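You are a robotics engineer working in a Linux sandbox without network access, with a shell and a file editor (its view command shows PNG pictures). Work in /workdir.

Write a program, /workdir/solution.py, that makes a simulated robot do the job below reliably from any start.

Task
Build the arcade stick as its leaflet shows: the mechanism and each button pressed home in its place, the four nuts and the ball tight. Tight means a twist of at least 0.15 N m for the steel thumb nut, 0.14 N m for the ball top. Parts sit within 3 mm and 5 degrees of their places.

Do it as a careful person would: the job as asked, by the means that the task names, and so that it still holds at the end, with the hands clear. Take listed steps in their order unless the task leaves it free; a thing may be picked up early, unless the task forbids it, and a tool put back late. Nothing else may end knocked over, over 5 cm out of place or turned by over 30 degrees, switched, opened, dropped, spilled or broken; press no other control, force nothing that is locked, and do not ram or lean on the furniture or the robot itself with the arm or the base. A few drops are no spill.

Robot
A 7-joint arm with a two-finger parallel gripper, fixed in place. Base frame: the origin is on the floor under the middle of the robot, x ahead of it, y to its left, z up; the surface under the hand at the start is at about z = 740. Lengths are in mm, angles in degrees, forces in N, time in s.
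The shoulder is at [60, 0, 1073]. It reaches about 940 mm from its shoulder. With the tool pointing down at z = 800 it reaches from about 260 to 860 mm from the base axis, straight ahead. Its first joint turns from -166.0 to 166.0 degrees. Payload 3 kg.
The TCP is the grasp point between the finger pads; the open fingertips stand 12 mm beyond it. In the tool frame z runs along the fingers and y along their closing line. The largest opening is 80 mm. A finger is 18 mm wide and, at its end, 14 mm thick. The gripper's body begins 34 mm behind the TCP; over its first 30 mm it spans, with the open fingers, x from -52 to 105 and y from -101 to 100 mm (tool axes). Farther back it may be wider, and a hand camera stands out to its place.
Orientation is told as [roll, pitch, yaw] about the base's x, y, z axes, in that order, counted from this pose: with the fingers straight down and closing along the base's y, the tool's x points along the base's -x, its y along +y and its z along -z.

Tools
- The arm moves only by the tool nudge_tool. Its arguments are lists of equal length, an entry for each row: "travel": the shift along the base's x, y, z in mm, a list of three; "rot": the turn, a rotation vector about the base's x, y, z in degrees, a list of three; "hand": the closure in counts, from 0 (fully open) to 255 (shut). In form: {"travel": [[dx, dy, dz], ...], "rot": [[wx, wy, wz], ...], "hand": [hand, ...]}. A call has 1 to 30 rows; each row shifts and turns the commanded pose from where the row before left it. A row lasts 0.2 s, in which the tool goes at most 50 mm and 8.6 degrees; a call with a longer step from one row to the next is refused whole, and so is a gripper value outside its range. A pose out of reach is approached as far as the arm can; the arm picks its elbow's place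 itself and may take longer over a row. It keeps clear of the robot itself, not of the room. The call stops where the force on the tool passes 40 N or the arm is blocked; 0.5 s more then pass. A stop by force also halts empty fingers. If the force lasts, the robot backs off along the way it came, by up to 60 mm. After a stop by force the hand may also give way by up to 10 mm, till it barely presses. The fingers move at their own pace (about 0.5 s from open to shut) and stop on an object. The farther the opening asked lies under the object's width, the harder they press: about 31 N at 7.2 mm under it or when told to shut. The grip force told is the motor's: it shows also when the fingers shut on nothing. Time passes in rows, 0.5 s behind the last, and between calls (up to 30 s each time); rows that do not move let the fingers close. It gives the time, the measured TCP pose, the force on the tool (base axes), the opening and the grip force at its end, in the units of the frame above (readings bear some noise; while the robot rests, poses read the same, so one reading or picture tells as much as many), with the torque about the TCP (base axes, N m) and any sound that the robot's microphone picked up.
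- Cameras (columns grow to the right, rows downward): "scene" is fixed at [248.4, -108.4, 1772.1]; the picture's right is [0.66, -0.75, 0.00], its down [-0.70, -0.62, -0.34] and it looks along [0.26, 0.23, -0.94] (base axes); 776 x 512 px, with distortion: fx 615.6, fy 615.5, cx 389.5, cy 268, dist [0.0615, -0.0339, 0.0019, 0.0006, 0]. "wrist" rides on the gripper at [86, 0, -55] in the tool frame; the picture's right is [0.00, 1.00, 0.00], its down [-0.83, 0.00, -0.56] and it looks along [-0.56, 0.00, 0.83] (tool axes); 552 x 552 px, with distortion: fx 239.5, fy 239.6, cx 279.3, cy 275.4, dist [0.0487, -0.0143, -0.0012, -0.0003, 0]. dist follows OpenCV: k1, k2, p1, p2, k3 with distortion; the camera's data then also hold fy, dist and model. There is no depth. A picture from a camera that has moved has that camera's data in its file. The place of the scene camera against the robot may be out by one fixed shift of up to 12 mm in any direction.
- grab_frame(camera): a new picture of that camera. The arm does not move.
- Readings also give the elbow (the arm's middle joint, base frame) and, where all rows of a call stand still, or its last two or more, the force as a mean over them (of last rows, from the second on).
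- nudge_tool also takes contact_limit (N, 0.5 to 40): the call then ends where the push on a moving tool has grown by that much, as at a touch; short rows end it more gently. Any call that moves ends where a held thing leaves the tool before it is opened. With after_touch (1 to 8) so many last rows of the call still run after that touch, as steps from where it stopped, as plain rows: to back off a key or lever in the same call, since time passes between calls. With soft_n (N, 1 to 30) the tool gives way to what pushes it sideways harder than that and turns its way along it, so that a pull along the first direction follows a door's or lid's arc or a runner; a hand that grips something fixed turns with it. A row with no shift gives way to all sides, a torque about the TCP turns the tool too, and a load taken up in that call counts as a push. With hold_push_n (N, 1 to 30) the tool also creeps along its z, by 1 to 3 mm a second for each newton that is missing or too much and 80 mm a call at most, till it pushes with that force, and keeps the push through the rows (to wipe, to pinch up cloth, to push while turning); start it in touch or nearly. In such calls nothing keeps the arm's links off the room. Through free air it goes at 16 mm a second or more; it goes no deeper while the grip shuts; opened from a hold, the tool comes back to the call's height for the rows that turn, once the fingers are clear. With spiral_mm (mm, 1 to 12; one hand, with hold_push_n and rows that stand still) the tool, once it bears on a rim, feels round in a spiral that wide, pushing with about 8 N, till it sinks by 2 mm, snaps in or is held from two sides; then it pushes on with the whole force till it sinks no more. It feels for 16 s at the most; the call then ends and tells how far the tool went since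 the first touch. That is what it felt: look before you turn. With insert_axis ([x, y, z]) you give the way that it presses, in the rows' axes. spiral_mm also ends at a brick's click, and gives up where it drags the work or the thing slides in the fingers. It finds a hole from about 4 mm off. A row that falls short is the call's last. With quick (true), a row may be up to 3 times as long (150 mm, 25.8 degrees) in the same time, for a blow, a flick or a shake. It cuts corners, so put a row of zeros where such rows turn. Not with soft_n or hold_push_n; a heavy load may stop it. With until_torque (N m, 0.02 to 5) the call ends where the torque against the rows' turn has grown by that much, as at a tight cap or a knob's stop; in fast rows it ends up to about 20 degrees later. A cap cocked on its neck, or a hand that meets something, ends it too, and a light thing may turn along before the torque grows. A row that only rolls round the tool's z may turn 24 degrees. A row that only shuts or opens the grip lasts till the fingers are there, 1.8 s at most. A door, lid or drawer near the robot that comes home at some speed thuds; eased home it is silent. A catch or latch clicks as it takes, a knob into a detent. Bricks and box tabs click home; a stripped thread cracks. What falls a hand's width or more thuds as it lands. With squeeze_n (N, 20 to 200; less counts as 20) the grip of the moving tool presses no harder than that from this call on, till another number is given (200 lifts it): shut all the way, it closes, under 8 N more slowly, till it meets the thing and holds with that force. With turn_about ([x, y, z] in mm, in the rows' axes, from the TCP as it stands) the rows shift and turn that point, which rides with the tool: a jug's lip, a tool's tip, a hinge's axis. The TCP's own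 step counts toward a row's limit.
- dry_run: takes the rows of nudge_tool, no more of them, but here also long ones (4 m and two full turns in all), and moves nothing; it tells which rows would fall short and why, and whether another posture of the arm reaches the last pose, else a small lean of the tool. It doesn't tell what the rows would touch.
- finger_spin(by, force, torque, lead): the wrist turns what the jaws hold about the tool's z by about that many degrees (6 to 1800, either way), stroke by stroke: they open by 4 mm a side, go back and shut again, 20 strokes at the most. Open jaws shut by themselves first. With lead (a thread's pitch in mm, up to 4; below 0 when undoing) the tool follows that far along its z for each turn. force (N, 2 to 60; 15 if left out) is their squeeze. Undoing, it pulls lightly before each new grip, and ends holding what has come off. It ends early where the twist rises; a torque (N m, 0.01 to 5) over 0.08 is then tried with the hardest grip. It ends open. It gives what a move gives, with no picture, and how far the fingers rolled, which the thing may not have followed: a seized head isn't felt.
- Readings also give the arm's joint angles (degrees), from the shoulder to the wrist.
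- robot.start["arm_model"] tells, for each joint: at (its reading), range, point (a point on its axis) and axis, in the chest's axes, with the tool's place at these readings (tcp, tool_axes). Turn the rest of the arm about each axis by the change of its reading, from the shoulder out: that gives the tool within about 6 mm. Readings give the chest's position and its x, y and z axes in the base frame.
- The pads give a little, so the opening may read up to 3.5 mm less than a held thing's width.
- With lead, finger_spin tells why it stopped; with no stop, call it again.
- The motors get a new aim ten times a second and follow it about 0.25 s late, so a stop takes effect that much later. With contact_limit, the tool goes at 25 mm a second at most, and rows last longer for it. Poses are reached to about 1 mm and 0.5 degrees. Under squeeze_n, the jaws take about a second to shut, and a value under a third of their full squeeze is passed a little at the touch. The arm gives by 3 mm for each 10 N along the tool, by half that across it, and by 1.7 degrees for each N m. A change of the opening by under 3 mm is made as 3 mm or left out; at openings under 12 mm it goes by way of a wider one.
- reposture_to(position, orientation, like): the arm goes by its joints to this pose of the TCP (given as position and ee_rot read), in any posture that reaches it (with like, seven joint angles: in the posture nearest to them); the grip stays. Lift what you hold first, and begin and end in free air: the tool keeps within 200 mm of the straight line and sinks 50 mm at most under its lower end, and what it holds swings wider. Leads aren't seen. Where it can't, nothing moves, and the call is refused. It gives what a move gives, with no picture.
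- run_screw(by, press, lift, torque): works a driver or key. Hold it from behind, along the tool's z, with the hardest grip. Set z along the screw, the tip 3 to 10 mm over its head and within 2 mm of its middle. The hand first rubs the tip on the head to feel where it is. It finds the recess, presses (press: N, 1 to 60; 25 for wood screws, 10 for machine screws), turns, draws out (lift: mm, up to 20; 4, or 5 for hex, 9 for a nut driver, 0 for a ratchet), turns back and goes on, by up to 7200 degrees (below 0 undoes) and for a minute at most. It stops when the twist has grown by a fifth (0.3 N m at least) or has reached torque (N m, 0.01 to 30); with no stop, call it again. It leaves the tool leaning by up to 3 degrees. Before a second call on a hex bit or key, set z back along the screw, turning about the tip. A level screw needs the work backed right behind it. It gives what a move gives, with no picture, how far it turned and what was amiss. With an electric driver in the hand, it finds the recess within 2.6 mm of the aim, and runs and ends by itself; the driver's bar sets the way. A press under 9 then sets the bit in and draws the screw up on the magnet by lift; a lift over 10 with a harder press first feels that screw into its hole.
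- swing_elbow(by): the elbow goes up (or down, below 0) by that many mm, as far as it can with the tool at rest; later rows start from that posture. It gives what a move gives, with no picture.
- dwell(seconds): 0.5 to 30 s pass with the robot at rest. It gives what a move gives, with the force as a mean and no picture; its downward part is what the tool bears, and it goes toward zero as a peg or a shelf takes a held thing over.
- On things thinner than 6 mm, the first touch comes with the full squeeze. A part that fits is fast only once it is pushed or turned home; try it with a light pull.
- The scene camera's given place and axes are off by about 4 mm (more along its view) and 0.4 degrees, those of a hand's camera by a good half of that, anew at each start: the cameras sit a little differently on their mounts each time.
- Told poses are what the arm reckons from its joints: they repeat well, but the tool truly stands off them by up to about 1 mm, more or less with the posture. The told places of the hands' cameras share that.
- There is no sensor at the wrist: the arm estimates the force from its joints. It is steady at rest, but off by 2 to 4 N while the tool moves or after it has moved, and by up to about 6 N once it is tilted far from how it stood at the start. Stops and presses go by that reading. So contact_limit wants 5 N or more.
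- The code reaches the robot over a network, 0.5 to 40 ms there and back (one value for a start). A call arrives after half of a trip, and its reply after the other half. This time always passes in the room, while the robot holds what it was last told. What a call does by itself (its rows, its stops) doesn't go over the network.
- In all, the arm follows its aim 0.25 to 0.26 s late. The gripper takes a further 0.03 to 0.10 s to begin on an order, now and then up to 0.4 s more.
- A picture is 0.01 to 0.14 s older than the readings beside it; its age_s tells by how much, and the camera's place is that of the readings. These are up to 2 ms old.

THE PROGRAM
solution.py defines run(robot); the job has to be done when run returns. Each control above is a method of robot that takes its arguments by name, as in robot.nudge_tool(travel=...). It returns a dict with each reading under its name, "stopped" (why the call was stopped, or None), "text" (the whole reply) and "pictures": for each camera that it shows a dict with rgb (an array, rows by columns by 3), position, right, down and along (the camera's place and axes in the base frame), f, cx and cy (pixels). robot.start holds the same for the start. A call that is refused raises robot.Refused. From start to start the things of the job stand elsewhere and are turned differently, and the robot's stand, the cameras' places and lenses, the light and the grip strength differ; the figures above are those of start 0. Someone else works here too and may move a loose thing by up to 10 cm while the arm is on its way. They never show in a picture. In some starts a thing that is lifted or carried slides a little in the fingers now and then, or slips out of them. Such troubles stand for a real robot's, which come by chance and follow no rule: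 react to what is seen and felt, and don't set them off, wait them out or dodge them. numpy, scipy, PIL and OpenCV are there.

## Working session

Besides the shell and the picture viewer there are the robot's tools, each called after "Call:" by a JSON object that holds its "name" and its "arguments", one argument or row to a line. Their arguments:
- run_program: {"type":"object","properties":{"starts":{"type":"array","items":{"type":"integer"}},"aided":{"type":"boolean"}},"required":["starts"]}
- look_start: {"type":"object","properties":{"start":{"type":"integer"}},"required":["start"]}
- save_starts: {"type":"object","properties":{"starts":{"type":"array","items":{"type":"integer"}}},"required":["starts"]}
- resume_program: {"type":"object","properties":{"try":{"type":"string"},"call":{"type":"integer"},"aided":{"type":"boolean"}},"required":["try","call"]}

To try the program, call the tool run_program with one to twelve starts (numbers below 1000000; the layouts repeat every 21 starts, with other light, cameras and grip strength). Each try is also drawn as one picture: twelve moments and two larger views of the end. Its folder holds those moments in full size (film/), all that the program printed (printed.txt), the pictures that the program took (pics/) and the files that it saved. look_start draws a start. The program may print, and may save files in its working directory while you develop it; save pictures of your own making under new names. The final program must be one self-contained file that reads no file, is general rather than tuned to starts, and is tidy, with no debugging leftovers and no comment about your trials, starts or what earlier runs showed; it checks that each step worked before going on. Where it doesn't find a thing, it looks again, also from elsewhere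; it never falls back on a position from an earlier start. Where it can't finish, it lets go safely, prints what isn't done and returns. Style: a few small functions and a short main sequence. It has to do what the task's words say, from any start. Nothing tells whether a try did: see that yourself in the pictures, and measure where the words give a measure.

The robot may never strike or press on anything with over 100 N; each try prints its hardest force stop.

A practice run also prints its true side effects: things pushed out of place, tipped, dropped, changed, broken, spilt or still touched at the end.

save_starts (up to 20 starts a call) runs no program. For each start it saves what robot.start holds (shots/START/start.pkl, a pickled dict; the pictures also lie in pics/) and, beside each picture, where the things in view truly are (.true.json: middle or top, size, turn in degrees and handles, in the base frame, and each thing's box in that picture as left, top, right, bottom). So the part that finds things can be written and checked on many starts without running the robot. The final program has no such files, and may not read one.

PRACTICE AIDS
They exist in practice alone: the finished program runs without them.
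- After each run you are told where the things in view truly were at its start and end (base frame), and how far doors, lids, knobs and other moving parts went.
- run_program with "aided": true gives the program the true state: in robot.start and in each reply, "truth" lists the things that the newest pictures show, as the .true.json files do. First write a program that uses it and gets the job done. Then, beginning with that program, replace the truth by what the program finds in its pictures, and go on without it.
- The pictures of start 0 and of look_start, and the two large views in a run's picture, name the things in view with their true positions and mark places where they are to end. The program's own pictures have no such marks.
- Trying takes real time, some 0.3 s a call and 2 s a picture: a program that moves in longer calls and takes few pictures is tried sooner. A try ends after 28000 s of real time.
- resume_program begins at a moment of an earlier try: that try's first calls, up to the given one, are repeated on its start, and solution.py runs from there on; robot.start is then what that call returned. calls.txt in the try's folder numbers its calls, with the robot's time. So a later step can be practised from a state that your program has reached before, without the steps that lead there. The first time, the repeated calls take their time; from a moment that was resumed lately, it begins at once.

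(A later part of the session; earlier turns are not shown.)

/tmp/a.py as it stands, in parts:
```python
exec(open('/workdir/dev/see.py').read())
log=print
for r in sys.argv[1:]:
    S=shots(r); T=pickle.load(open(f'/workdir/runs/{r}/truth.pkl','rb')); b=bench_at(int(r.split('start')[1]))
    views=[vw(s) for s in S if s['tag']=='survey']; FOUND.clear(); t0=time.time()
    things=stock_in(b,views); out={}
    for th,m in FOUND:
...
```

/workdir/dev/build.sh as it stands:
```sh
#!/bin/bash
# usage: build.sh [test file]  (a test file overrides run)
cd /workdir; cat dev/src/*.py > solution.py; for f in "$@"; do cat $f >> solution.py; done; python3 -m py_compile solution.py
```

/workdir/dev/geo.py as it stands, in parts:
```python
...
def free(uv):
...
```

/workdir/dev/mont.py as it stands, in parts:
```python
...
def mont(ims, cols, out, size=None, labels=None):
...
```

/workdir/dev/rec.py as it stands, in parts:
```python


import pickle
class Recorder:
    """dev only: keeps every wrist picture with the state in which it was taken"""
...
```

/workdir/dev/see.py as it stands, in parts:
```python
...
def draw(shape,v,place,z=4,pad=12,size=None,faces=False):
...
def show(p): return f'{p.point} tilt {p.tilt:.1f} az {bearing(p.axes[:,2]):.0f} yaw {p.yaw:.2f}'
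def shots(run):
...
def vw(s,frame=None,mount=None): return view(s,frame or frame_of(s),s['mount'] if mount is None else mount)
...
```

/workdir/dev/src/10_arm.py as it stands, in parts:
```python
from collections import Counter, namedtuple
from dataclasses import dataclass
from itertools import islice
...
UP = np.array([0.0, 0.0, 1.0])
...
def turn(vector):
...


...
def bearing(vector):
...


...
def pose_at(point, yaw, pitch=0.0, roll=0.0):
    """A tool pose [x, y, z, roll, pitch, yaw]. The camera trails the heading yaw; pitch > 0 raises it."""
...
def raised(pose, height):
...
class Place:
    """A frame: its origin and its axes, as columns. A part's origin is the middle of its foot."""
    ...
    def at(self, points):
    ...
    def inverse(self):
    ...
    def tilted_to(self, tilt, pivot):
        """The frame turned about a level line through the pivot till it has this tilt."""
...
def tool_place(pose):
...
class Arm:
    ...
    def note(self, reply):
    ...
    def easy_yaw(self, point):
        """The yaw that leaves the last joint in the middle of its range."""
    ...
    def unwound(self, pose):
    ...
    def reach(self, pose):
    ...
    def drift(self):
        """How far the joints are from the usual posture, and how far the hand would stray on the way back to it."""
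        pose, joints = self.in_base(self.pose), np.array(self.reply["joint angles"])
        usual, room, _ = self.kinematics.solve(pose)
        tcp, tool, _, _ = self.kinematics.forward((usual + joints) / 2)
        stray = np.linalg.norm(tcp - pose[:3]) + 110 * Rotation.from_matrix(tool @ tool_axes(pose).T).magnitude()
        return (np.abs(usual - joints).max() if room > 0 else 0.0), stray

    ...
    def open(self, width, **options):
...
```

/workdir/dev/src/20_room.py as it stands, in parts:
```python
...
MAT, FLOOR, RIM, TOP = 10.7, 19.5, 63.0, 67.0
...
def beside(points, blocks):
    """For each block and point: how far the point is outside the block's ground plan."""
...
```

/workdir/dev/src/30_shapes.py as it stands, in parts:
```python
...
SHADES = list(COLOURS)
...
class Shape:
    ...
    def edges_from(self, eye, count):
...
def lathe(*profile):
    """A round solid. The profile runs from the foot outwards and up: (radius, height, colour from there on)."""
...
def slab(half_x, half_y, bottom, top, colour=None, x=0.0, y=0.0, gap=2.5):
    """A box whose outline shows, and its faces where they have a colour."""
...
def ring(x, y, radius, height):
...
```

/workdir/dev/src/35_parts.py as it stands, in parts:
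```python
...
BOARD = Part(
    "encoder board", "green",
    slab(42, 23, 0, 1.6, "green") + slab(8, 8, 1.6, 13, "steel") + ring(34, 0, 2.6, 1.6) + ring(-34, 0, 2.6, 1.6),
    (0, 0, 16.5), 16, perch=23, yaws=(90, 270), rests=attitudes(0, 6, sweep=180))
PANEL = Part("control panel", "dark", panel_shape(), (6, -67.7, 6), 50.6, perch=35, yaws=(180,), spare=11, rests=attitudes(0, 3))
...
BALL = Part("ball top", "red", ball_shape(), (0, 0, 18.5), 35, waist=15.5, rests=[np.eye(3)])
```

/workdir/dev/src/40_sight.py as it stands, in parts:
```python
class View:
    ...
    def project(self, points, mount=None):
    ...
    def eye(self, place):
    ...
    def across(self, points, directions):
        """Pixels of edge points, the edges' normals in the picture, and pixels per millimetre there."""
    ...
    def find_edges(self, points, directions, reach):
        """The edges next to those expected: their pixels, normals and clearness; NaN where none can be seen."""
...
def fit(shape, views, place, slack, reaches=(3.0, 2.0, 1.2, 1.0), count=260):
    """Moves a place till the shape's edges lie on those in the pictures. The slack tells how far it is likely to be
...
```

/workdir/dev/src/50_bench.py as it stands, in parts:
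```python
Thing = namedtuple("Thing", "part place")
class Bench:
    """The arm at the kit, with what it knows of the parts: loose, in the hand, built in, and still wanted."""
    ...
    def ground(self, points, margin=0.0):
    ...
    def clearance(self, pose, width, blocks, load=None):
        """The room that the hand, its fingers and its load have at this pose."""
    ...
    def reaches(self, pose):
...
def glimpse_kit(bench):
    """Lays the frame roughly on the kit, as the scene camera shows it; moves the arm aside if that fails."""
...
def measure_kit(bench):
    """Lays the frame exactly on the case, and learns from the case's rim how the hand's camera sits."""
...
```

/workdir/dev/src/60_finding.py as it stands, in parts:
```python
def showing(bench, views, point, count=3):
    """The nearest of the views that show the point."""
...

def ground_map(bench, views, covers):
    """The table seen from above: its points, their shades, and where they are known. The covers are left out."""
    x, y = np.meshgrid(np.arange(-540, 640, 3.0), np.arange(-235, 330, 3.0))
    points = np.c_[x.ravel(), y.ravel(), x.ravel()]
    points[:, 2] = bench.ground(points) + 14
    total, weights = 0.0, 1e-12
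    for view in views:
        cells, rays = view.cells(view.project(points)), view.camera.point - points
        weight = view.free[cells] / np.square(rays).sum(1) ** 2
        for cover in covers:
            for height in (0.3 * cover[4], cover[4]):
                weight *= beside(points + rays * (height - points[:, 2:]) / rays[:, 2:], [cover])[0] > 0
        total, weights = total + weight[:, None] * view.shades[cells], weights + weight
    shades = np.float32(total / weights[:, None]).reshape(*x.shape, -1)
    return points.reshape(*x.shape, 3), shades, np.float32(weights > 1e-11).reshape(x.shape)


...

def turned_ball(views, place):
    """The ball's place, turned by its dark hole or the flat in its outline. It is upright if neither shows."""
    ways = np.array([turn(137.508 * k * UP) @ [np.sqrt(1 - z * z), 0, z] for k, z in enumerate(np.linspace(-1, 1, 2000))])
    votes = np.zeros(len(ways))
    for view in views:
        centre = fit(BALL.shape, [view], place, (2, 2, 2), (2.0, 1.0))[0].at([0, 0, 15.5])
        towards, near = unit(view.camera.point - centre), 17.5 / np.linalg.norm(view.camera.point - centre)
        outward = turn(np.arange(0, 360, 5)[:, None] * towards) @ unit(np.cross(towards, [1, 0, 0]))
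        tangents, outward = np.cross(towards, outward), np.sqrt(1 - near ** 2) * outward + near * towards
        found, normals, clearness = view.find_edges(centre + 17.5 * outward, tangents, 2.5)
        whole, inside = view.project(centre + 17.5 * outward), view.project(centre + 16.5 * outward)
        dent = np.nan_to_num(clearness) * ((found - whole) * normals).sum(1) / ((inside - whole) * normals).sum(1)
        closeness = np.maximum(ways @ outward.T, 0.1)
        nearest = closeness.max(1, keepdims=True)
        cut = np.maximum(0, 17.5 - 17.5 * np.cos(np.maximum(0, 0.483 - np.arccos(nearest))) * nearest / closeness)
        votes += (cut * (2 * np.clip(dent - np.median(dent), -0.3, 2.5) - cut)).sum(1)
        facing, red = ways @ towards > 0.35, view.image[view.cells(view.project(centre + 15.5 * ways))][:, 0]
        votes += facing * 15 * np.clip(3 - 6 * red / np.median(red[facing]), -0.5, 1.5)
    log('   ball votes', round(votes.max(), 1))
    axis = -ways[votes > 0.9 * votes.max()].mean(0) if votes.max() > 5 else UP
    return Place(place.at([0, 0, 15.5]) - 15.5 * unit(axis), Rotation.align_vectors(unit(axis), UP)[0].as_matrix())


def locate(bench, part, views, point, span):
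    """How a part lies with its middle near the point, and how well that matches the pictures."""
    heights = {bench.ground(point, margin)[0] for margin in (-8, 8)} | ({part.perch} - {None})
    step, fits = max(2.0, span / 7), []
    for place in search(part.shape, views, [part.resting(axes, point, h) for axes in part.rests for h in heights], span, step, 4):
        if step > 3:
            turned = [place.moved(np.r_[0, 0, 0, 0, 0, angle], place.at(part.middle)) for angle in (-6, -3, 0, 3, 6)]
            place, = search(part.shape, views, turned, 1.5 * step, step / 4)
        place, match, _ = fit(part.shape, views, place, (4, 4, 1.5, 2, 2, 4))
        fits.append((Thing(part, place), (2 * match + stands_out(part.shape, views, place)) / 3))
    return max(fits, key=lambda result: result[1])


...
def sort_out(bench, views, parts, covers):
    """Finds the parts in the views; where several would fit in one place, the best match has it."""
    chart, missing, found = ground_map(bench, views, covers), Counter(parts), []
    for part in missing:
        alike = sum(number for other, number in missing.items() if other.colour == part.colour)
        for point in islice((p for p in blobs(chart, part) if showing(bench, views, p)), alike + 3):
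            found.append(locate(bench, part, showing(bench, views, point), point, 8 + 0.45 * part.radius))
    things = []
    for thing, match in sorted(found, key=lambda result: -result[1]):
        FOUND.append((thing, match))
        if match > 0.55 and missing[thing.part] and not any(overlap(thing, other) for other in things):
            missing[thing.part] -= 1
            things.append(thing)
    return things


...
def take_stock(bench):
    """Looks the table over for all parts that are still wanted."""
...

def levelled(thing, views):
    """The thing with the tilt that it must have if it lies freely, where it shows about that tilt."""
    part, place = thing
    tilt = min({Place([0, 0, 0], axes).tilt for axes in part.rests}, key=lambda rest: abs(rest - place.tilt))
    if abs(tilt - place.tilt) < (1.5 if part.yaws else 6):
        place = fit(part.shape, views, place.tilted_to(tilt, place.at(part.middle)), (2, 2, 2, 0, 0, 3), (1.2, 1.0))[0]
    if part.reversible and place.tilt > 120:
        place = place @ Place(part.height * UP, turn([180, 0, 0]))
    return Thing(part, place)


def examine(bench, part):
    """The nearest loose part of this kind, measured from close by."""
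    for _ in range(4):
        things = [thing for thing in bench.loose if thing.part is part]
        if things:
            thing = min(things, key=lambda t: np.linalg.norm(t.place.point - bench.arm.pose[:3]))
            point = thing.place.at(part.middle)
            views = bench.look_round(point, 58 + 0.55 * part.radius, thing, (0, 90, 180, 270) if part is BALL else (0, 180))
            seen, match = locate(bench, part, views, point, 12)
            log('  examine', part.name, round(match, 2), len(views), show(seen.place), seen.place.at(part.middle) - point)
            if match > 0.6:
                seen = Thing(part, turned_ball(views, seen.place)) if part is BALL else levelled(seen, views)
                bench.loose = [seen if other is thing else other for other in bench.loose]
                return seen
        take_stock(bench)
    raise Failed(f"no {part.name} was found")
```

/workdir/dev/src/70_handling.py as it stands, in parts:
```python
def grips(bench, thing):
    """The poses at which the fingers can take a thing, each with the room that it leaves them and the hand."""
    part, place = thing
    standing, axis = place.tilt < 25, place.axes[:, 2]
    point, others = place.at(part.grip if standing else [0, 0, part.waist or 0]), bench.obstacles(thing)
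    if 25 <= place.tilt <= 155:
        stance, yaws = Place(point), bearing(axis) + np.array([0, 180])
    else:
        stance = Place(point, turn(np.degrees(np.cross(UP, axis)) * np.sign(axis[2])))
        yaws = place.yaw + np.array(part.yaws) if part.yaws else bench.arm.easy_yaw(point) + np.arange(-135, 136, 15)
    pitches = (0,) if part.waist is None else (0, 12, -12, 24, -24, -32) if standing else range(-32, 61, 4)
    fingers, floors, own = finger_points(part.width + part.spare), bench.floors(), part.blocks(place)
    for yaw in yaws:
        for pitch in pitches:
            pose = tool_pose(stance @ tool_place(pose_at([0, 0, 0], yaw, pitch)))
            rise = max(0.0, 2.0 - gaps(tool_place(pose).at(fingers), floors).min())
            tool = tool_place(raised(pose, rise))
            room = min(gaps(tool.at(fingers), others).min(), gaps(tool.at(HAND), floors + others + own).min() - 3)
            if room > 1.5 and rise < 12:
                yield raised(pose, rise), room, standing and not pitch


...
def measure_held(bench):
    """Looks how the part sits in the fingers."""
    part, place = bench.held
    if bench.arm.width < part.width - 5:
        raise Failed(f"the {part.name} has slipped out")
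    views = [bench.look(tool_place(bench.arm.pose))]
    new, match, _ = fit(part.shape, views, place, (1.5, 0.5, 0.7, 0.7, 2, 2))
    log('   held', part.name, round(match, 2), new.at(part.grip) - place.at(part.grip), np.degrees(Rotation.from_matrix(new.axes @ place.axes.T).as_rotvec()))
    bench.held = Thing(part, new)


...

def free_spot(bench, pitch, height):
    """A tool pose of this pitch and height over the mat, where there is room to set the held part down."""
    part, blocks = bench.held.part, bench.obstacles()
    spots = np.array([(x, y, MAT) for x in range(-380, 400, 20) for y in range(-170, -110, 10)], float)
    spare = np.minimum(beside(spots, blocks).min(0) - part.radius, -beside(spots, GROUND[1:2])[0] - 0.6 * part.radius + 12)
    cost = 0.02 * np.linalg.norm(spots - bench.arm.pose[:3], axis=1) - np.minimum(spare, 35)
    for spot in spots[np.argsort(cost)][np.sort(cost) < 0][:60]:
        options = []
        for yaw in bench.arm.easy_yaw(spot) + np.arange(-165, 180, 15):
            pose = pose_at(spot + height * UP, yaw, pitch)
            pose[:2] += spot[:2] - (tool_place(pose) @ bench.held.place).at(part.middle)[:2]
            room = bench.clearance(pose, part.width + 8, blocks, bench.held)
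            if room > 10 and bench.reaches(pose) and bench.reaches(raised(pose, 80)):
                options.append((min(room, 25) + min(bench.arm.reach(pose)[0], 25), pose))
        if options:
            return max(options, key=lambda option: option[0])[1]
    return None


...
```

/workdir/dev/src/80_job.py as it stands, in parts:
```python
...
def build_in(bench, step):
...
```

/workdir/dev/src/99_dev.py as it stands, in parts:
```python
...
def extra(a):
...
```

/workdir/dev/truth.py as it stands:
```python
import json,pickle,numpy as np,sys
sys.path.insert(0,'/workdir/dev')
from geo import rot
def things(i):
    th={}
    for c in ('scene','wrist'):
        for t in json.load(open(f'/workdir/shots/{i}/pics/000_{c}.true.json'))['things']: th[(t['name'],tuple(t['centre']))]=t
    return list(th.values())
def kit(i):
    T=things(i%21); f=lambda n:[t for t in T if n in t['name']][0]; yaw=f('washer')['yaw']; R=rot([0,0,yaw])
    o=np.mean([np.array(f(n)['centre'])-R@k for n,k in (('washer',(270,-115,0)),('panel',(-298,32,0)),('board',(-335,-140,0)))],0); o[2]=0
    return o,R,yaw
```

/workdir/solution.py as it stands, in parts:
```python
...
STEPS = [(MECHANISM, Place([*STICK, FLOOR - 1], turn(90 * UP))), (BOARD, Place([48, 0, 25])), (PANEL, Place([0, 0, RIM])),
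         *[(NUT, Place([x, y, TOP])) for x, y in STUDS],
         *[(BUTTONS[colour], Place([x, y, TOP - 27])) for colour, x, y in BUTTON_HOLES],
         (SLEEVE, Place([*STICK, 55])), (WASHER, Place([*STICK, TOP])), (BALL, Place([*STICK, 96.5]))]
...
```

View /tmp/v.png

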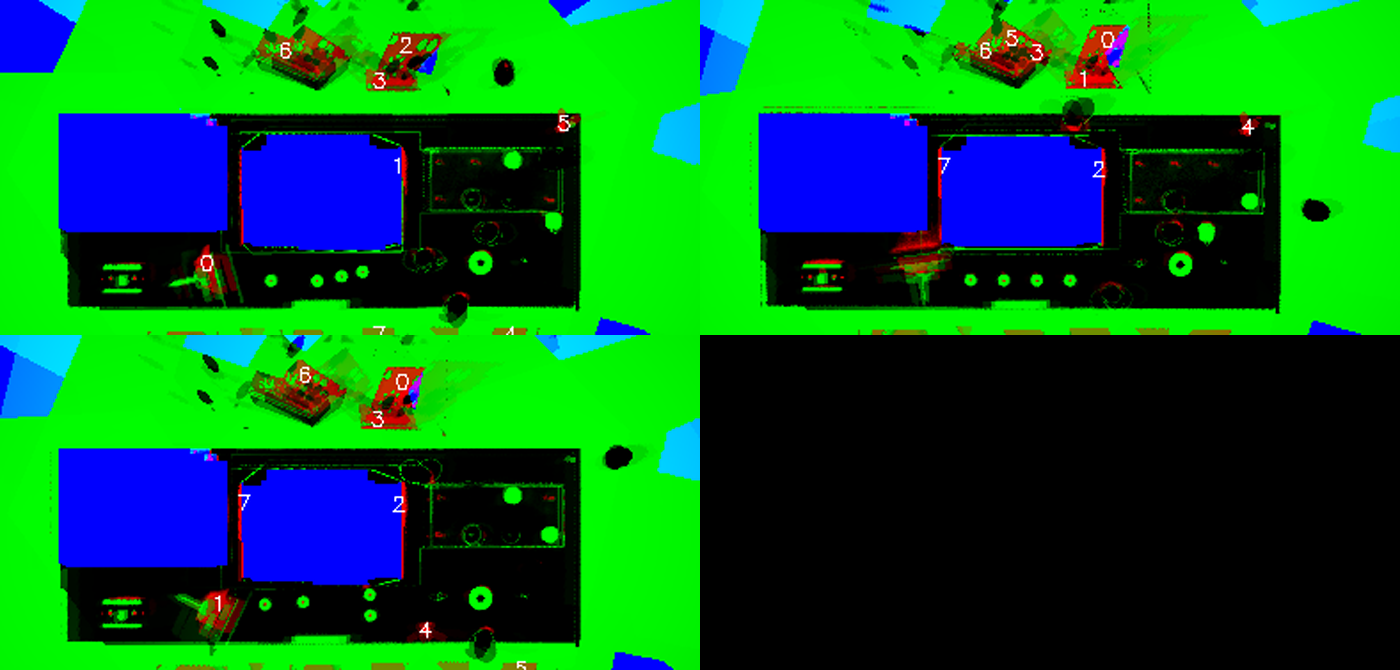

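```bash
cd /workdir && python3 - <<'E'
p='dev/src/60_finding.py'; s=open(p).read()
a=s.index('def ground_map'); b=s.index('def turned_ball')
s=s[:a]+'''def colour_map(bench, views, part, covers):
    """The table from above, at the part's height: its points, how far they show the part's colour, and which of
    them are seen at all. The covers, and what they hide, are left out."""
    x, y = np.meshgrid(np.arange(-540, 640, 3.0), np.arange(-228, 330, 3.0))
    points = np.c_[x.ravel(), y.ravel(), x.ravel()]
    points[:, 2] = np.maximum(bench.ground(points), part.perch or 0) + min(0.55 * part.height, 30)
    total, weights = 0.0, 1e-12
    for view in views:
        cells, rays = view.cells(view.project(points)), view.camera.point - points
        weight = view.free[cells] / np.square(rays).sum(1) ** 1.5
        for cover in covers:
            for height in (MAT, cover[4]):
                weight *= beside(points + rays * (height - points[:, 2:]) / rays[:, 2:], [cover])[0] > 2
        total, weights = total + weight * view.shades[(*cells, SHADES.index(part.colour))], weights + weight
    known = (weights > 1e-9) & ((np.abs(points[:, 0]) > 250) | (points[:, 1] < 180))
    return points.reshape(*x.shape, 3), np.float32(known * total / weights).reshape(x.shape), np.float32(known).reshape(x.shape)


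def blobs(bench, views, part, covers):
    """The points at which there is a patch of the part's colour and size, the clearest first."""
    points, shade, known = colour_map(bench, views, part, covers)
    size = np.clip(0.5 * part.radius, 6, 60 if part is PANEL else 14) / 3
    inner, outer = (cv2.GaussianBlur(shade, (0, 0), blur) / (cv2.GaussianBlur(known, (0, 0), blur) + 0.2)
                    for blur in (size, 2.2 * size))
    response = inner - outer
    peaks = (response == cv2.dilate(response, np.ones((9, 9)))) & (response > 0.03)
    return (point for point in points[peaks][np.argsort(-response[peaks])] if showing(bench, views, point))


'''+s[b:]
s=s.replace("chart, missing, found = ground_map(bench, views, covers), Counter(parts), []","missing, found = Counter(parts), []")
s=s.replace("islice((p for p in blobs(chart, part) if showing(bench, views, p)), alike + 3)","islice(blobs(bench, views, part, covers), alike + 3)")
open(p,'w').write(s)
E
python3 /tmp/a.py 017_start11 017_start19 015_start3 | grep -v "^[bgy]"
cat > /tmp/t.py <<'E'
def run(robot):
    robot = Recorder(robot); bench = robot.bench = Bench(robot)
    robot.tag = 'kit'; glimpse_kit(bench); measure_kit(bench)
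    log('kit', bench.arm.origin, round(bench.arm.angle, 2), np.round(bench.mount, 2).tolist())
    robot.tag = 'survey'; take_stock(bench)
    for k, step in enumerate(STEPS):
        log('step', k, step.part.name, 'call', robot.n, 't', bench.arm.reply['t']); robot.tag = f'{k}'
        try: build_in(bench, step)
        except Failed as e:
            log('FAILED', e, bench.arm.pose, extra(bench.arm)); print('FAILED', k, e); return
E
sed -i "/swing_elbow/d" dev/rec.py; sed -i '/^np.set_print/d;/^def show/d' dev/rec.py
dev/build.sh dev/rec.py /tmp/t.py
```

```text
control panel *0.88:pane0.6 0.28:(522,366)
dust washer *1.02:wash0.9 0.69:(127,164) 0.62:(398,-47) 0.58:(330,65) 0.43:nut7.4 0.40:nut9.4
thumb nut *1.01:nut1.2 *1.01:nut1.4 *1.01:nut1.1 *1.00:nut1.5 0.88:(398,-41) 0.80:(325,63)
shaft sleeve *0.94:slee1.2 0.55:(-204,-116) 0.43:(339,-239) 0.37:(311,-237) 0.37:(-184,113)
white button *0.91:(324,59) *0.86:(393,-47) 0.56:nut11.6 0.55:nut12.8 0.54:nut12.9 0.50:nut12.7
red button *0.84:butt0.6 *0.81:butt1.9 0.79:top5.2
encoder board *0.81:boar1.2 0.81:boar1.3 0.43:(287,-5)
joystick mechanism *0.75:mech1.4 0.51:(84,179) 0.42:(289,-221) 0.40:(57,-254) 0.38:slee5.9
time 23.974294185638428
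   ball votes 2.2
[ 231.44 -186.57   12.24] tilt 0.0 az 0 yaw 0.00 0.9201233505671403
control panel *0.88:pane1.1 0.46:(451,400)
dust washer *1.04:wash1.7 0.66:(152,151) 0.62:(319,-63) 0.60:(394,-12) 0.43:nut9.2 0.43:nut7.7
thumb nut *1.00:nut1.5 *0.98:nut1.2 *0.98:nut1.4 *0.96:nut1.5 0.86:(318,-61) 0.83:(393,-8)
shaft sleeve *0.98:slee0.7 0.54:butt13.5 0.47:(-186,112) 0.41:(338,-239) 0.39:(305,-239)
white button *0.93:(388,-10) *0.87:(313,-66) 0.55:nut11.9 0.53:nut10.3 0.51:nut13.1 0.51:nut12.2
red button *0.88:butt1.0 *0.84:butt0.7 0.84:top2.3
encoder board *0.78:boar2.4 0.78:boar2.4 0.47:butt16.5
joystick mechanism *0.59:(93,224) 0.41:(73,-233) 0.39:(356,-232) 0.36:slee15.5 0.35:(252,-239)
time 25.315078735351562
   ball votes 10.0
[489.36 -11.14  14.07] tilt 78.7 az -75 yaw 12.15 0.9478110029848986
control panel *0.87:pane0.5 0.47:(420,409)
dust washer *1.02:wash0.9 0.68:(114,163) 0.61:(393,-12) 0.57:(331,65) 0.42:nut12.4 0.40:nut7.8
thumb nut *1.01:nut1.0 *1.01:nut0.9 *1.00:nut1.3 *1.00:nut1.2 0.78:(394,-7) 0.77:(324,63)
shaft sleeve *0.98:slee1.4 0.63:(-187,-115) 0.57:(97,183) 0.40:(-177,118) 0.39:(347,-238)
white button *0.94:(388,-8) *0.91:(324,58) 0.57:nut10.7 0.49:nut11.1 0.48:nut11.3 0.46:nut12.8
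red button *0.90:butt0.6 0.85:top3.2 *0.83:butt0.5
encoder board *0.79:boar1.3 0.79:boar1.3 0.42:(285,-6) 0.36:(-187,-153)
joystick mechanism *0.77:mech1.2 0.56:(106,219) 0.47:(168,-189) 0.42:(313,-218) 0.38:(73,-257)
time 26.583513975143433
   ball votes 71.3
[496.37 120.57  33.78] tilt 178.8 az 32 yaw -116.01 0.9259466284869977
```

Call:
{"name": "run_program", "arguments": {
  "starts": [0],
  "aided": true
}}

```text
start 0: the program crashed; ended at 564 s after 405 calls; force stops 0; side effects: as nut1 is still touched; picture: runs/019_start0/film.png
truly, at the start (base frame, mm): encoder board middle [445.0, 505.0, 769.0], turned -90.0 degrees; control panel middle [617.0, 468.0, 777.0], turned -90.0 degrees; shaft sleeve middle [378.0, 1.0, 760.0], turned 4.0 degrees; dust washer middle [470.0, -100.0, 764.0], turned -90.0 degrees; joystick mechanism middle [452.0, 335.0, 775.0], turned -67.0 degrees; ball top middle [471.0, -247.0, 767.0], turned -75.0 degrees; steel thumb nut middle [461.0, 246.0, 756.0], turned -177.0 degrees; steel thumb nut middle [463.0, 186.0, 756.0], turned 15.0 degrees; steel thumb nut middle [467.0, 115.0, 756.0], turned -125.0 degrees; steel thumb nut middle [450.0, 62.0, 756.0], turned -146.0 degrees; arcade button middle [517.0, -187.0, 768.0], turned -49.0 degrees; arcade button middle [693.0, -57.0, 768.0], turned 8.0 degrees; arcade button middle [643.0, -218.0, 770.0], turned -90.0 degrees; arcade button middle [577.0, -90.0, 770.0], turned -90.0 degrees; arcade button middle [643.0, -90.0, 770.0], turned -90.0 degrees; arcade button middle [394.0, -201.0, 768.0], turned -140.0 degrees
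truly, at the end (base frame, mm): encoder board middle [585.0, 122.0, 770.0], turned 90.0 degrees; control panel middle [586.0, 170.0, 805.0], turned -90.0 degrees; shaft sleeve middle [378.0, 1.0, 760.0], turned 4.0 degrees; dust washer middle [470.0, -100.0, 764.0], turned -90.0 degrees; joystick mechanism middle [581.0, 240.0, 801.0], turned -90.0 degrees; ball top middle [471.0, -247.0, 767.0], turned -75.0 degrees; steel thumb nut middle [461.0, 246.0, 756.0], turned -177.0 degrees; steel thumb nut middle [445.0, 190.0, 1073.0], turned 1.0 degrees; steel thumb nut middle [467.0, 115.0, 756.0], turned -125.0 degrees; steel thumb nut middle [450.0, 62.0, 756.0], turned -146.0 degrees; arcade button middle [517.0, -187.0, 768.0], turned -49.0 degrees; arcade button middle [693.0, -57.0, 768.0], turned 8.0 degrees; arcade button middle [643.0, -218.0, 770.0], turned -90.0 degrees; arcade button middle [577.0, -90.0, 770.0], turned -90.0 degrees; arcade button middle [643.0, -90.0, 770.0], turned -90.0 degrees; arcade button middle [394.0, -201.0, 768.0], turned -140.0 degrees
Traceback (most recent call last):
  File "solution.py", line 1245, in run
    try: build_in(bench, step)
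         ~~~~~~~~^^^^^^^^^^^^^
  File "solution.py", line 1197, in build_in
    fetch(bench, step.part)
    ~~~~~^^^^^^^^^^^^^^^^^^
  File "solution.py", line 1099, in fetch
    set_down(bench)
    ~~~~~~~~^^^^^^^
  File "solution.py", line 1085, in set_down
    pose = hover(bench, seat.tilted_to(tilt, seat.point), pose, 14)
  File "solution.py", line 1029, in hover
    bench.travel(raised(pose_for(bench.held, seat, near), lead))
    ~~~~~~~~~~~~^^^^^^^^^^^^^^^^^^^^^^^^^^^^^^^^^^^^^^^^^^^^^^^^
  File "solution.py", line 711, in travel
    arm.straighten()
    ~~~~~~~~~~~~~~^^
  File "solution.py", line 218, in straighten
    self.note(self.robot.reposture_to(position=self.reply["position"], orientation=self.reply["ee_rot"],
              ~~~~~~~~~~~~~~~~~~~~~~~^^^^^^^^^^^^^^^^^^^^^^^^^^^^^^^^^^^^^^^^^^^^^^^^^^^^^^^^^^^^^^^^^^^
  File "solution.py", line 1230, in run
    r = call(**k); self.n += 1
Refused: it found no way there; nothing moved
```

```bash
cd /workdir && cat runs/019_start0/log.txt; wc -l solution.py dev/src/*
```

```text
kit [585.1 169.8 740. ] -90.03 [1.66, 1.2, 0.42, 0.15, -0.05, -0.06]
stock 18 missing []
step 0 joystick mechanism call 79 t 91.6
  examine joystick mechanism 0.72 2 [-203.3 -148.2   37.7] T95.1 az23 yaw112.8 [ 0.6  0.6 -0.8]
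  take joystick mechanism [-203.4 -148.1   38.1] T94.0 az23 yaw113.0 [-151.  -125.8   34.1    0.    12.    23.1]
   set down 94 [-236.4 -167.3   31.9    0.    11.8  205.4]
   held joystick mechanism 0.44 [ 0.1  0.9 -1.9] [ 0.2 -3.8  0.2]
   touch 4.4
  examine joystick mechanism 0.68 2 [-186.3 -142.3   38.5] T95.2 az-155 yaw-65.1 [-0.4  0.6 -3.2]
  take joystick mechanism [-186.4 -142.1   39. ] T94.0 az-155 yaw-64.6 [-237.7 -166.4   35.     0.    40.  -154.7]
   set down 94 [-213.6 -188.7   33.2    0.    40.2  250.4]
   held joystick mechanism 0.6 [ 0.3  0.8 -0.1] [-0.4  0.2  0.2]
   touch 2.2
  examine joystick mechanism 0.7 2 [-195.6 -134.8   39. ] T95.2 az-109 yaw-19.2 [-0.8  0.5 -0.4]
  take joystick mechanism [-195.7 -135.    39.1] T94.0 az-109 yaw-19.0 [-214.2 -188.7   35.1    0.    52.  -109. ]
   set down 0 [-199.7 -149.9   67.6    0.   -41.8  190.4]
   held joystick mechanism 0.68 [-0.7  0.6  0.5] [0.3 0.1 0.3]
   touch 1.0
  examine joystick mechanism 0.78 2 [-200.1 -148.6   12.3] T0.7 az-100 yaw100.8 [-0.1  0.2  0.6]
  take joystick mechanism [-200.2 -148.6   12.6] T0.0 az-100 yaw100.7 [-200.2 -148.6   74.6   -0.     0.  -169.3]
   held joystick mechanism 0.68 [-0.6  0.7 -0.5] [-0.2  0.4 -0.3]
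   lowered 3.9 [-0.2 -0.3] stopped in row 19: the force on the tool changed by as much as was ask
   push [-70.6  -4.5  82.6] [1.1, -1.0, 5.5] the tool went since the first touch: [-1.0, 0.7, -0.6]
   lowered 3.0 [-1.1 -1.2] the tool went since the first touch: [-1.0, 0.7, -0.6]
   push [-70.5  -3.9  81.1] [-2.4, -3.1, 18.6] heard: snap
  check 0.64 [-0.2 -0.   2.4] 0.2 0.3
step 1 encoder board call 263 t 376.1
  examine encoder board 0.73 2 [-334.9 -140.    23.1] T0.5 az79 yaw-0.4 [ 0.   0.4 -0.7]
  take encoder board [-335.  -140.1   23.2] T0.0 az79 yaw-0.4 [-335.  -140.1   39.7   -0.    -0.   -90.4]
   held encoder board 0.57 [-2.5  0.1 -0.9] [-0.2  2.6  0.8]
   lowered 7.7 [-0.2 -0. ] stopped in row 10: the force on the tool changed by as much as was ask
   push [48.2 -0.6 40.7] [0.7, -0.7, 2.7] the tool went since the first touch: [1.4, -0.2, -7.1] | stopped in row 8: it sank and bears again, or is held from two sides; 
   lowered -0.3 [0.1 1.9] the tool went since the first touch: [1.4, -0.2, -7.1] | stopped in row 8: it sank and bears again, or is held from two sides; 
  check 0.61 [0.4 0.7 0.4] 1.1 -0.2
step 2 control panel call 321 t 449.0
  examine control panel 0.82 2 [-298.1   32.    35.6] T0.1 az102 yaw-0.1 [-0.1  0.1  0.3]
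  take control panel [-298.1   32.    35.6] T0.0 az102 yaw-0.1 [-292.1  -35.7   41.6    0.     0.   179.9]
   held control panel 0.75 [-0.   0.4 -0.9] [0.1 0.1 0. ]
   lowered 1.6 [0.  0.1] stopped in row 12: the force on the tool changed by as much as was ask
  check 0.78 [0.2 0.8 0.5] 0.1 -0.1
step 3 thumb nut call 379 t 525.3
  examine thumb nut 0.98 2 [ -15.8 -121.8   11.7] T0.8 az-146 yaw-0.0 [-0.1  0.   0.2]
  take thumb nut [ -16.  -121.8   11.8] T0.0 az-146 yaw-0.0 [ -16.  -121.8   27.3   -0.   -24.    96.9]
   set down 0 [ -20.  -139.7   26.3    0.   -23.9   83.1]
  1247 solution.py
   227 dev/src/10_arm.py
    63 dev/src/20_room.py
   110 dev/src/30_shapes.py
   110 dev/src/35_parts.py
   140 dev/src/40_sight.py
   147 dev/src/50_bench.py
   137 dev/src/60_finding.py
   166 dev/src/70_handling.py
   110 dev/src/80_job.py
     9 dev/src/99_dev.py
  2466 total
```

View /workdir/runs/019_start0/film.png

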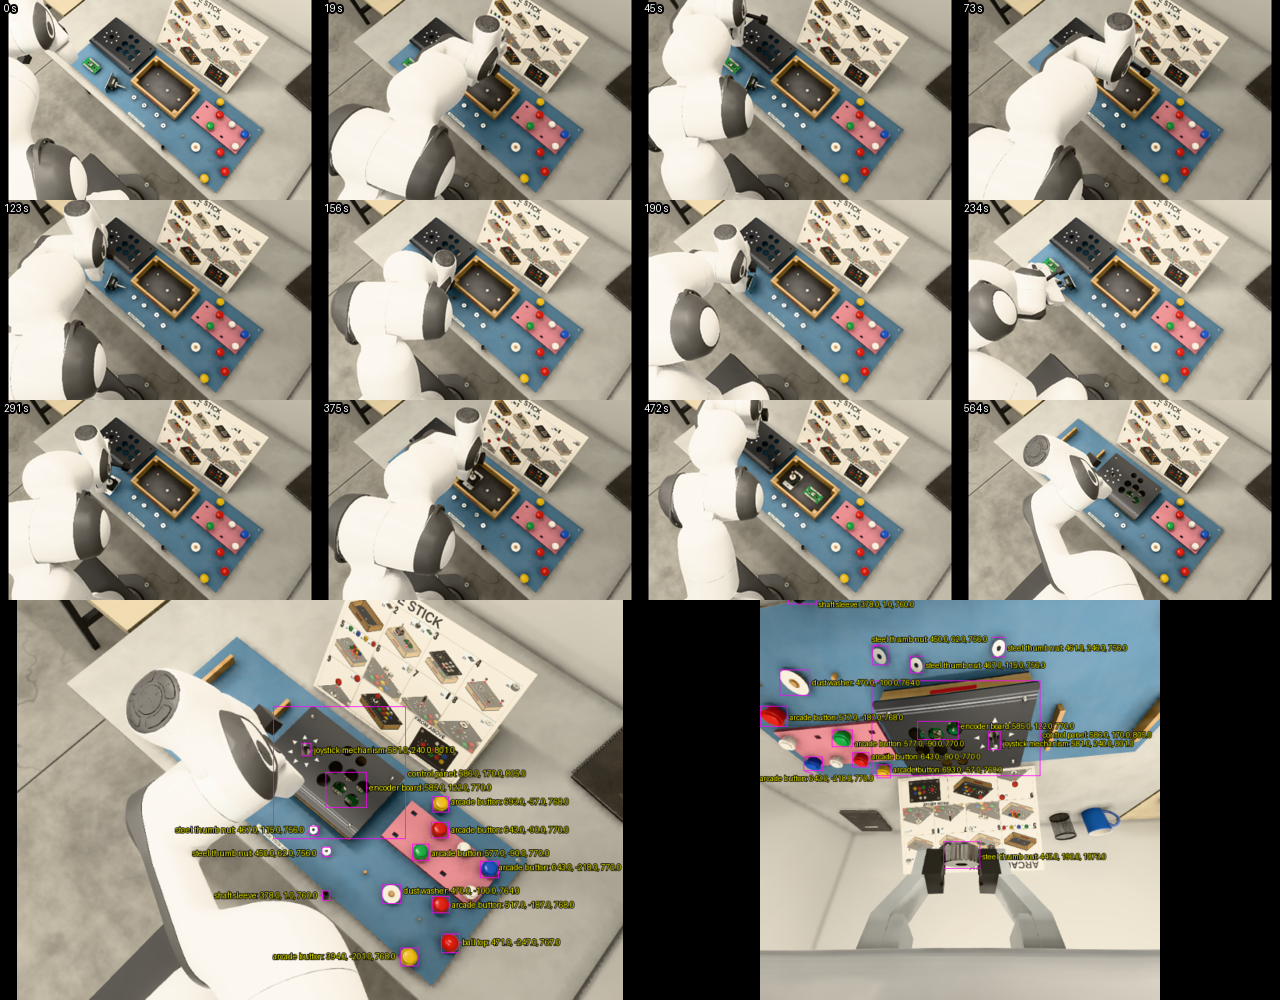

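```bash
cd /workdir
cat > /tmp/b.py <<'E'
exec(open('/workdir/dev/see.py').read())
S=shots('019_start0'); print([(i,s['tag'],round(s['width'])) for i,s in enumerate(S) if i>11])
mont([S[i]['rgb'] for i in range(len(S)) if S[i]['width']<60 and i>11 and S[i]['width']!=S[i-1]['width'] and S[i]['width']!=S[min(i+1,len(S)-1)]['width']][-4:],2,'/tmp/v.png')
E
python3 /tmp/b.py
```

```text
[(12, '0', 80), (13, '0', 80), (14, '0', 8), (15, '0', 17), (16, '0', 17), (17, '0', 9), (18, '0', 17), (19, '0', 17), (20, '0', 9), (21, '0', 17), (22, '0', 17), (23, '0', 9), (24, '0', 29), (25, '0', 29), (26, '1', 29), (27, '1', 29), (28, '1', 15), (29, '1', 28), (30, '1', 28), (31, '2', 28), (32, '2', 28), (33, '2', 50), (34, '2', 62), (35, '2', 62), (36, '3', 62), (37, '3', 62)]
```

View /tmp/v.png

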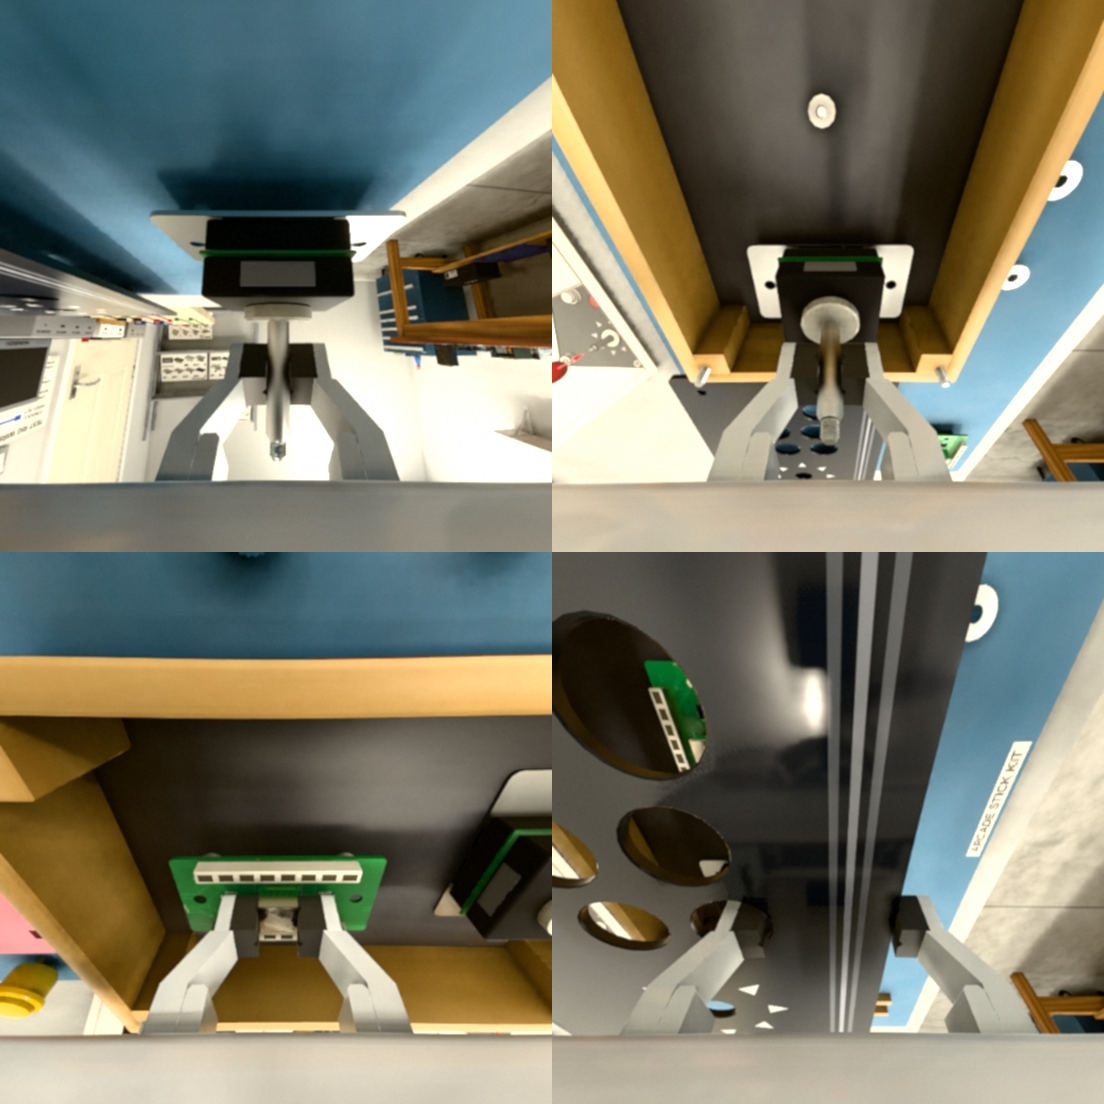

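```bash
cd /workdir && python3 - <<'E'
p='dev/src/70_handling.py'; s=open(p).read()
s=s.replace("else bench.arm.easy_yaw(point) + np.arange(-135, 136, 15)","else range(0, 360, 15)")
s=s.replace("for yaw in bench.arm.easy_yaw(spot) + np.arange(-165, 180, 15):","for yaw in range(0, 360, 15):")
s=s.replace('''            room = bench.clearance(pose, part.width + 8, blocks, bench.held)
            if room > 10 and bench.reaches(pose) and bench.reaches(raised(pose, 80)):
                options.append((min(room, 25) + min(bench.arm.reach(pose)[0], 25), pose))
''','''            poses = [pose, next_grip(part, tool_place(pose) @ bench.held.place)]
            room = min(bench.clearance(p, part.width + part.spare, blocks, load) for p, load in zip(poses, (bench.held, None)))
            if room > 10 and all(bench.reaches(p) for p in (*poses, raised(pose, 80))):
                options.append((min(room, 25) + min(bench.arm.reach(bench.arm.unwound(pose))[0], 25), pose))
''')
s=s.replace('''def free_spot(''','''def next_grip(part, place):
    """The grip for which a part that is set down must leave room."""
    if 25 <= place.tilt <= 155:
        return pose_at(place.at([0, 0, part.waist]), bearing(place.axes[:, 2]) + 180, -24)
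    return pose_at(place.at(part.grip if place.tilt < 25 else [0, 0, part.waist]), place.yaw if part.yaws else 90)


def free_spot(''')
s=s.replace('''    bench.held = Thing(part, new)
''','''    change = new @ place.inverse()
    if np.linalg.norm(change.at([0, 0, 0])) > 3 or Rotation.from_matrix(change.axes).magnitude() > np.radians(4):
        log('   SLID')
''')
open(p,'w').write(s)

p='dev/src/10_arm.py'; s=open(p).read()
s=s.replace("if room > 0 else 0.0), stray","if room > 0 and abs(self.pitch) < 5 else 0.0), stray")
s=s.replace('''        self.note(self.robot.reposture_to(position=self.reply["position"], orientation=self.reply["ee_rot"],
                                          like=usual.tolist()))
''','''        with suppress(self.robot.Refused):
            self.note(self.robot.reposture_to(position=self.reply["position"], orientation=self.reply["ee_rot"],
                                              like=usual.tolist()))
''').replace("from dataclasses","from contextlib import suppress\nfrom dataclasses")
open(p,'w').write(s)

p='dev/src/60_finding.py'; s=open(p).read()
s=s.replace('''def locate(bench, part, views, point, span):
    """How a part lies with its middle near the point, and how well that matches the pictures."""
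    heights = {bench.ground(point, margin)[0] for margin in (-8, 8)} | ({part.perch} - {None})
    step, fits = max(2.0, span / 7), []
''','''def supports(bench, part, point):
    """The heights on which a part may rest there."""
    return {bench.ground(point, margin)[0] for margin in (-8, 8)} | ({part.perch} - {None})


def locate(bench, part, views, point, span):
    """How a part lies with its middle near the point, and how well that matches the pictures."""
    heights, step, fits = supports(bench, part, point), max(2.0, span / 7), []
''')
a=s.index('def levelled'); b=s.index('def examine')
s=s[:a]+'''def rested(bench, thing, views):
    """The thing at the tilt and height at which it must be if it lies freely, where it shows about those."""
    part, place = thing
    tilt = min({Place([0, 0, 0], axes).tilt for axes in part.rests}, key=lambda rest: abs(rest - place.tilt))
    if part is BALL:
        place = turned_ball(views, place)
    elif abs(tilt - place.tilt) < (2 if part.yaws else 6):
        place = fit(part.shape, views, place.tilted_to(tilt, place.at(part.middle)), (2, 2, 2, 0, 0, 3), (1.2, 1.0))[0]
    gap = min((place.at(part.body)[:, 2].min() - h for h in supports(bench, part, place.at(part.middle))), key=abs)
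    if abs(gap) < 2.5:
        place = Place(-gap * UP) @ place
    if part.reversible and place.tilt > 120:
        place = place @ Place(part.height * UP, turn([180, 0, 0]))
    return Thing(part, place)


'''+s[b:]
s=s.replace("seen = Thing(part, turned_ball(views, seen.place)) if part is BALL else levelled(seen, views)","seen = rested(bench, seen, views)")
open(p,'w').write(s)
E
cat > dev/tune.py <<'E'
"""tune(make, params, cases): cases = [(views, place, slack)]; coordinate search on the sharp edge agreement"""
def agree(shape,views,place):
    tot=[]
    for v in views:
        e=shape.edges_from(v.eye(place),500)
        if not len(e): continue
        P=place.at(e[:,:3]); f,n,c=v.find_edges(P,e[:,3:6]@place.axes.T,1.2); px,_,sc=v.across(P,e[:,3:6]@place.axes.T)
        d=((f-px)*n).sum(1)/sc
        tot.append(np.nanmean(c*np.exp(-0.5*(d/0.45)**2)))
    return np.mean(tot)
def tune(make,params,cases,steps=(1.0,0.5,0.25),fixed=()):
    params=dict(params); places=[c[1] for c in cases]
    for st in steps:
        sh=make(**params); places=[fit(sh,c[0],p,c[2],(1.5,1.0))[0] if any(c[2]) else p for c,p in zip(cases,places)]
        score=lambda q:(lambda sh:np.mean([agree(sh,c[0],p) for c,p in zip(cases,places)]))(make(**q))
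        best=score(params)
        for k in params:
            if k in fixed: continue
            base=params[k]
            for d in (st,-st,2*st,-2*st):
                s=score({**params,k:base+d})
                if s>best+1e-4: best=s; params[k]=base+d
        print(round(best,3),{k:round(v,2) for k,v in params.items()})
    return params,places
E
cat > /tmp/b.py <<'E'
exec(open('/workdir/dev/see.py').read()); exec(open('/workdir/dev/tune.py').read())
S=shots('019_start0'); V={i:vw(S[i]) for i in range(12,31)}
def mk(px,py,pt,bx,by,bt,gz,gx,gy,cr,ct,sr,sz,top,hr):
    return (slab(px, py, 0, pt) + slab(bx, by, pt, bt, "black") +slab(gx,gy,gz,gz+1.6,"green")+ ring(36, 0, hr, pt) + ring(-36, 0, hr, pt)
    + lathe((0, bt, None), (cr, bt, "steel"), (cr, ct, "steel"), (sr, ct, "steel"), (sr, sz, None),(3, sz, "steel"), (3, top, None), (0, top, None)))
P=dict(px=45,py=26,pt=2,bx=25,by=21,bt=31,gz=15,gx=26,gy=22,cr=12.5,ct=36,sr=4.5,sz=77,top=84,hr=3.2)
ly=lambda p,az:Place(p,turn(az*UP)@turn([0,94,0])@turn(90*UP))
cases=[([V[12],V[13]],ly([-203.4,-148.1,37],23),(2,2,1,1,1,2)),([V[15],V[16]],ly([-186.4,-142.1,37],-155),(2,2,1,1,1,2)),([V[18],V[19]],ly([-195.7,-135,37],-109),(2,2,1,1,1,2)),
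 ([V[21],V[22]],Place([-200.2,-148.6,11],turn(100.7*UP)),(2,2,0,0,0,2)),([V[24],V[25]],Place([-70,-4,18.7],turn(90*UP)),(2,2,0,0,0,2))]
P,pl=tune(mk,P,cases,(1,.5,.5,.25))
for p in pl: print(show(p))
sh=mk(**P); ims=[draw(sh,v,p,size=400) for c,p in list(zip(cases,pl))[2:4] for v in c[0]]
b=Place([-335,-140,23],turn(-.4*UP))
ims+=[draw(BOARD.shape,V[i],b,size=400) for i in (26,27)]
mont(ims,3,'/tmp/v.png')
E
time python3 /tmp/b.py
```

```text
0.462 {'px': 45, 'py': 26, 'pt': 2, 'bx': 24, 'by': 23, 'bt': 31, 'gz': 17, 'gx': 25, 'gy': 22, 'cr': 14.5, 'ct': 35, 'sr': 4.5, 'sz': 77, 'top': 83, 'hr': 2.2}
0.498 {'px': 45, 'py': 25.5, 'pt': 2.5, 'bx': 24.5, 'by': 23.5, 'bt': 30.5, 'gz': 16.0, 'gx': 25, 'gy': 22.5, 'cr': 14.5, 'ct': 35, 'sr': 4.5, 'sz': 77, 'top': 83.5, 'hr': 2.7}
0.519 {'px': 45, 'py': 25.5, 'pt': 2.5, 'bx': 24.5, 'by': 24.0, 'bt': 30.0, 'gz': 15.0, 'gx': 25, 'gy': 23.0, 'cr': 14.5, 'ct': 35, 'sr': 4.5, 'sz': 77, 'top': 83.5, 'hr': 2.7}
0.53 {'px': 45.25, 'py': 25.5, 'pt': 2.5, 'bx': 24.5, 'by': 24.25, 'bt': 30.0, 'gz': 14.5, 'gx': 25, 'gy': 22.5, 'cr': 14.5, 'ct': 35, 'sr': 4.5, 'sz': 77.25, 'top': 83.75, 'hr': 2.7}
[-203.49 -148.23   37.81] tilt 95.0 az 23 yaw 113.00
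[-186.18 -141.61   38.06] tilt 96.3 az -155 yaw -64.75
[-195.48 -134.77   38.78] tilt 95.2 az -109 yaw -19.33
[-200.18 -148.15   11.  ] tilt 0.0 az 0 yaw 101.24
[-70.18  -4.    18.7 ] tilt 0.0 az 0 yaw 90.11
real	0m11.412s
user	0m11.021s
sys	0m0.490s
```

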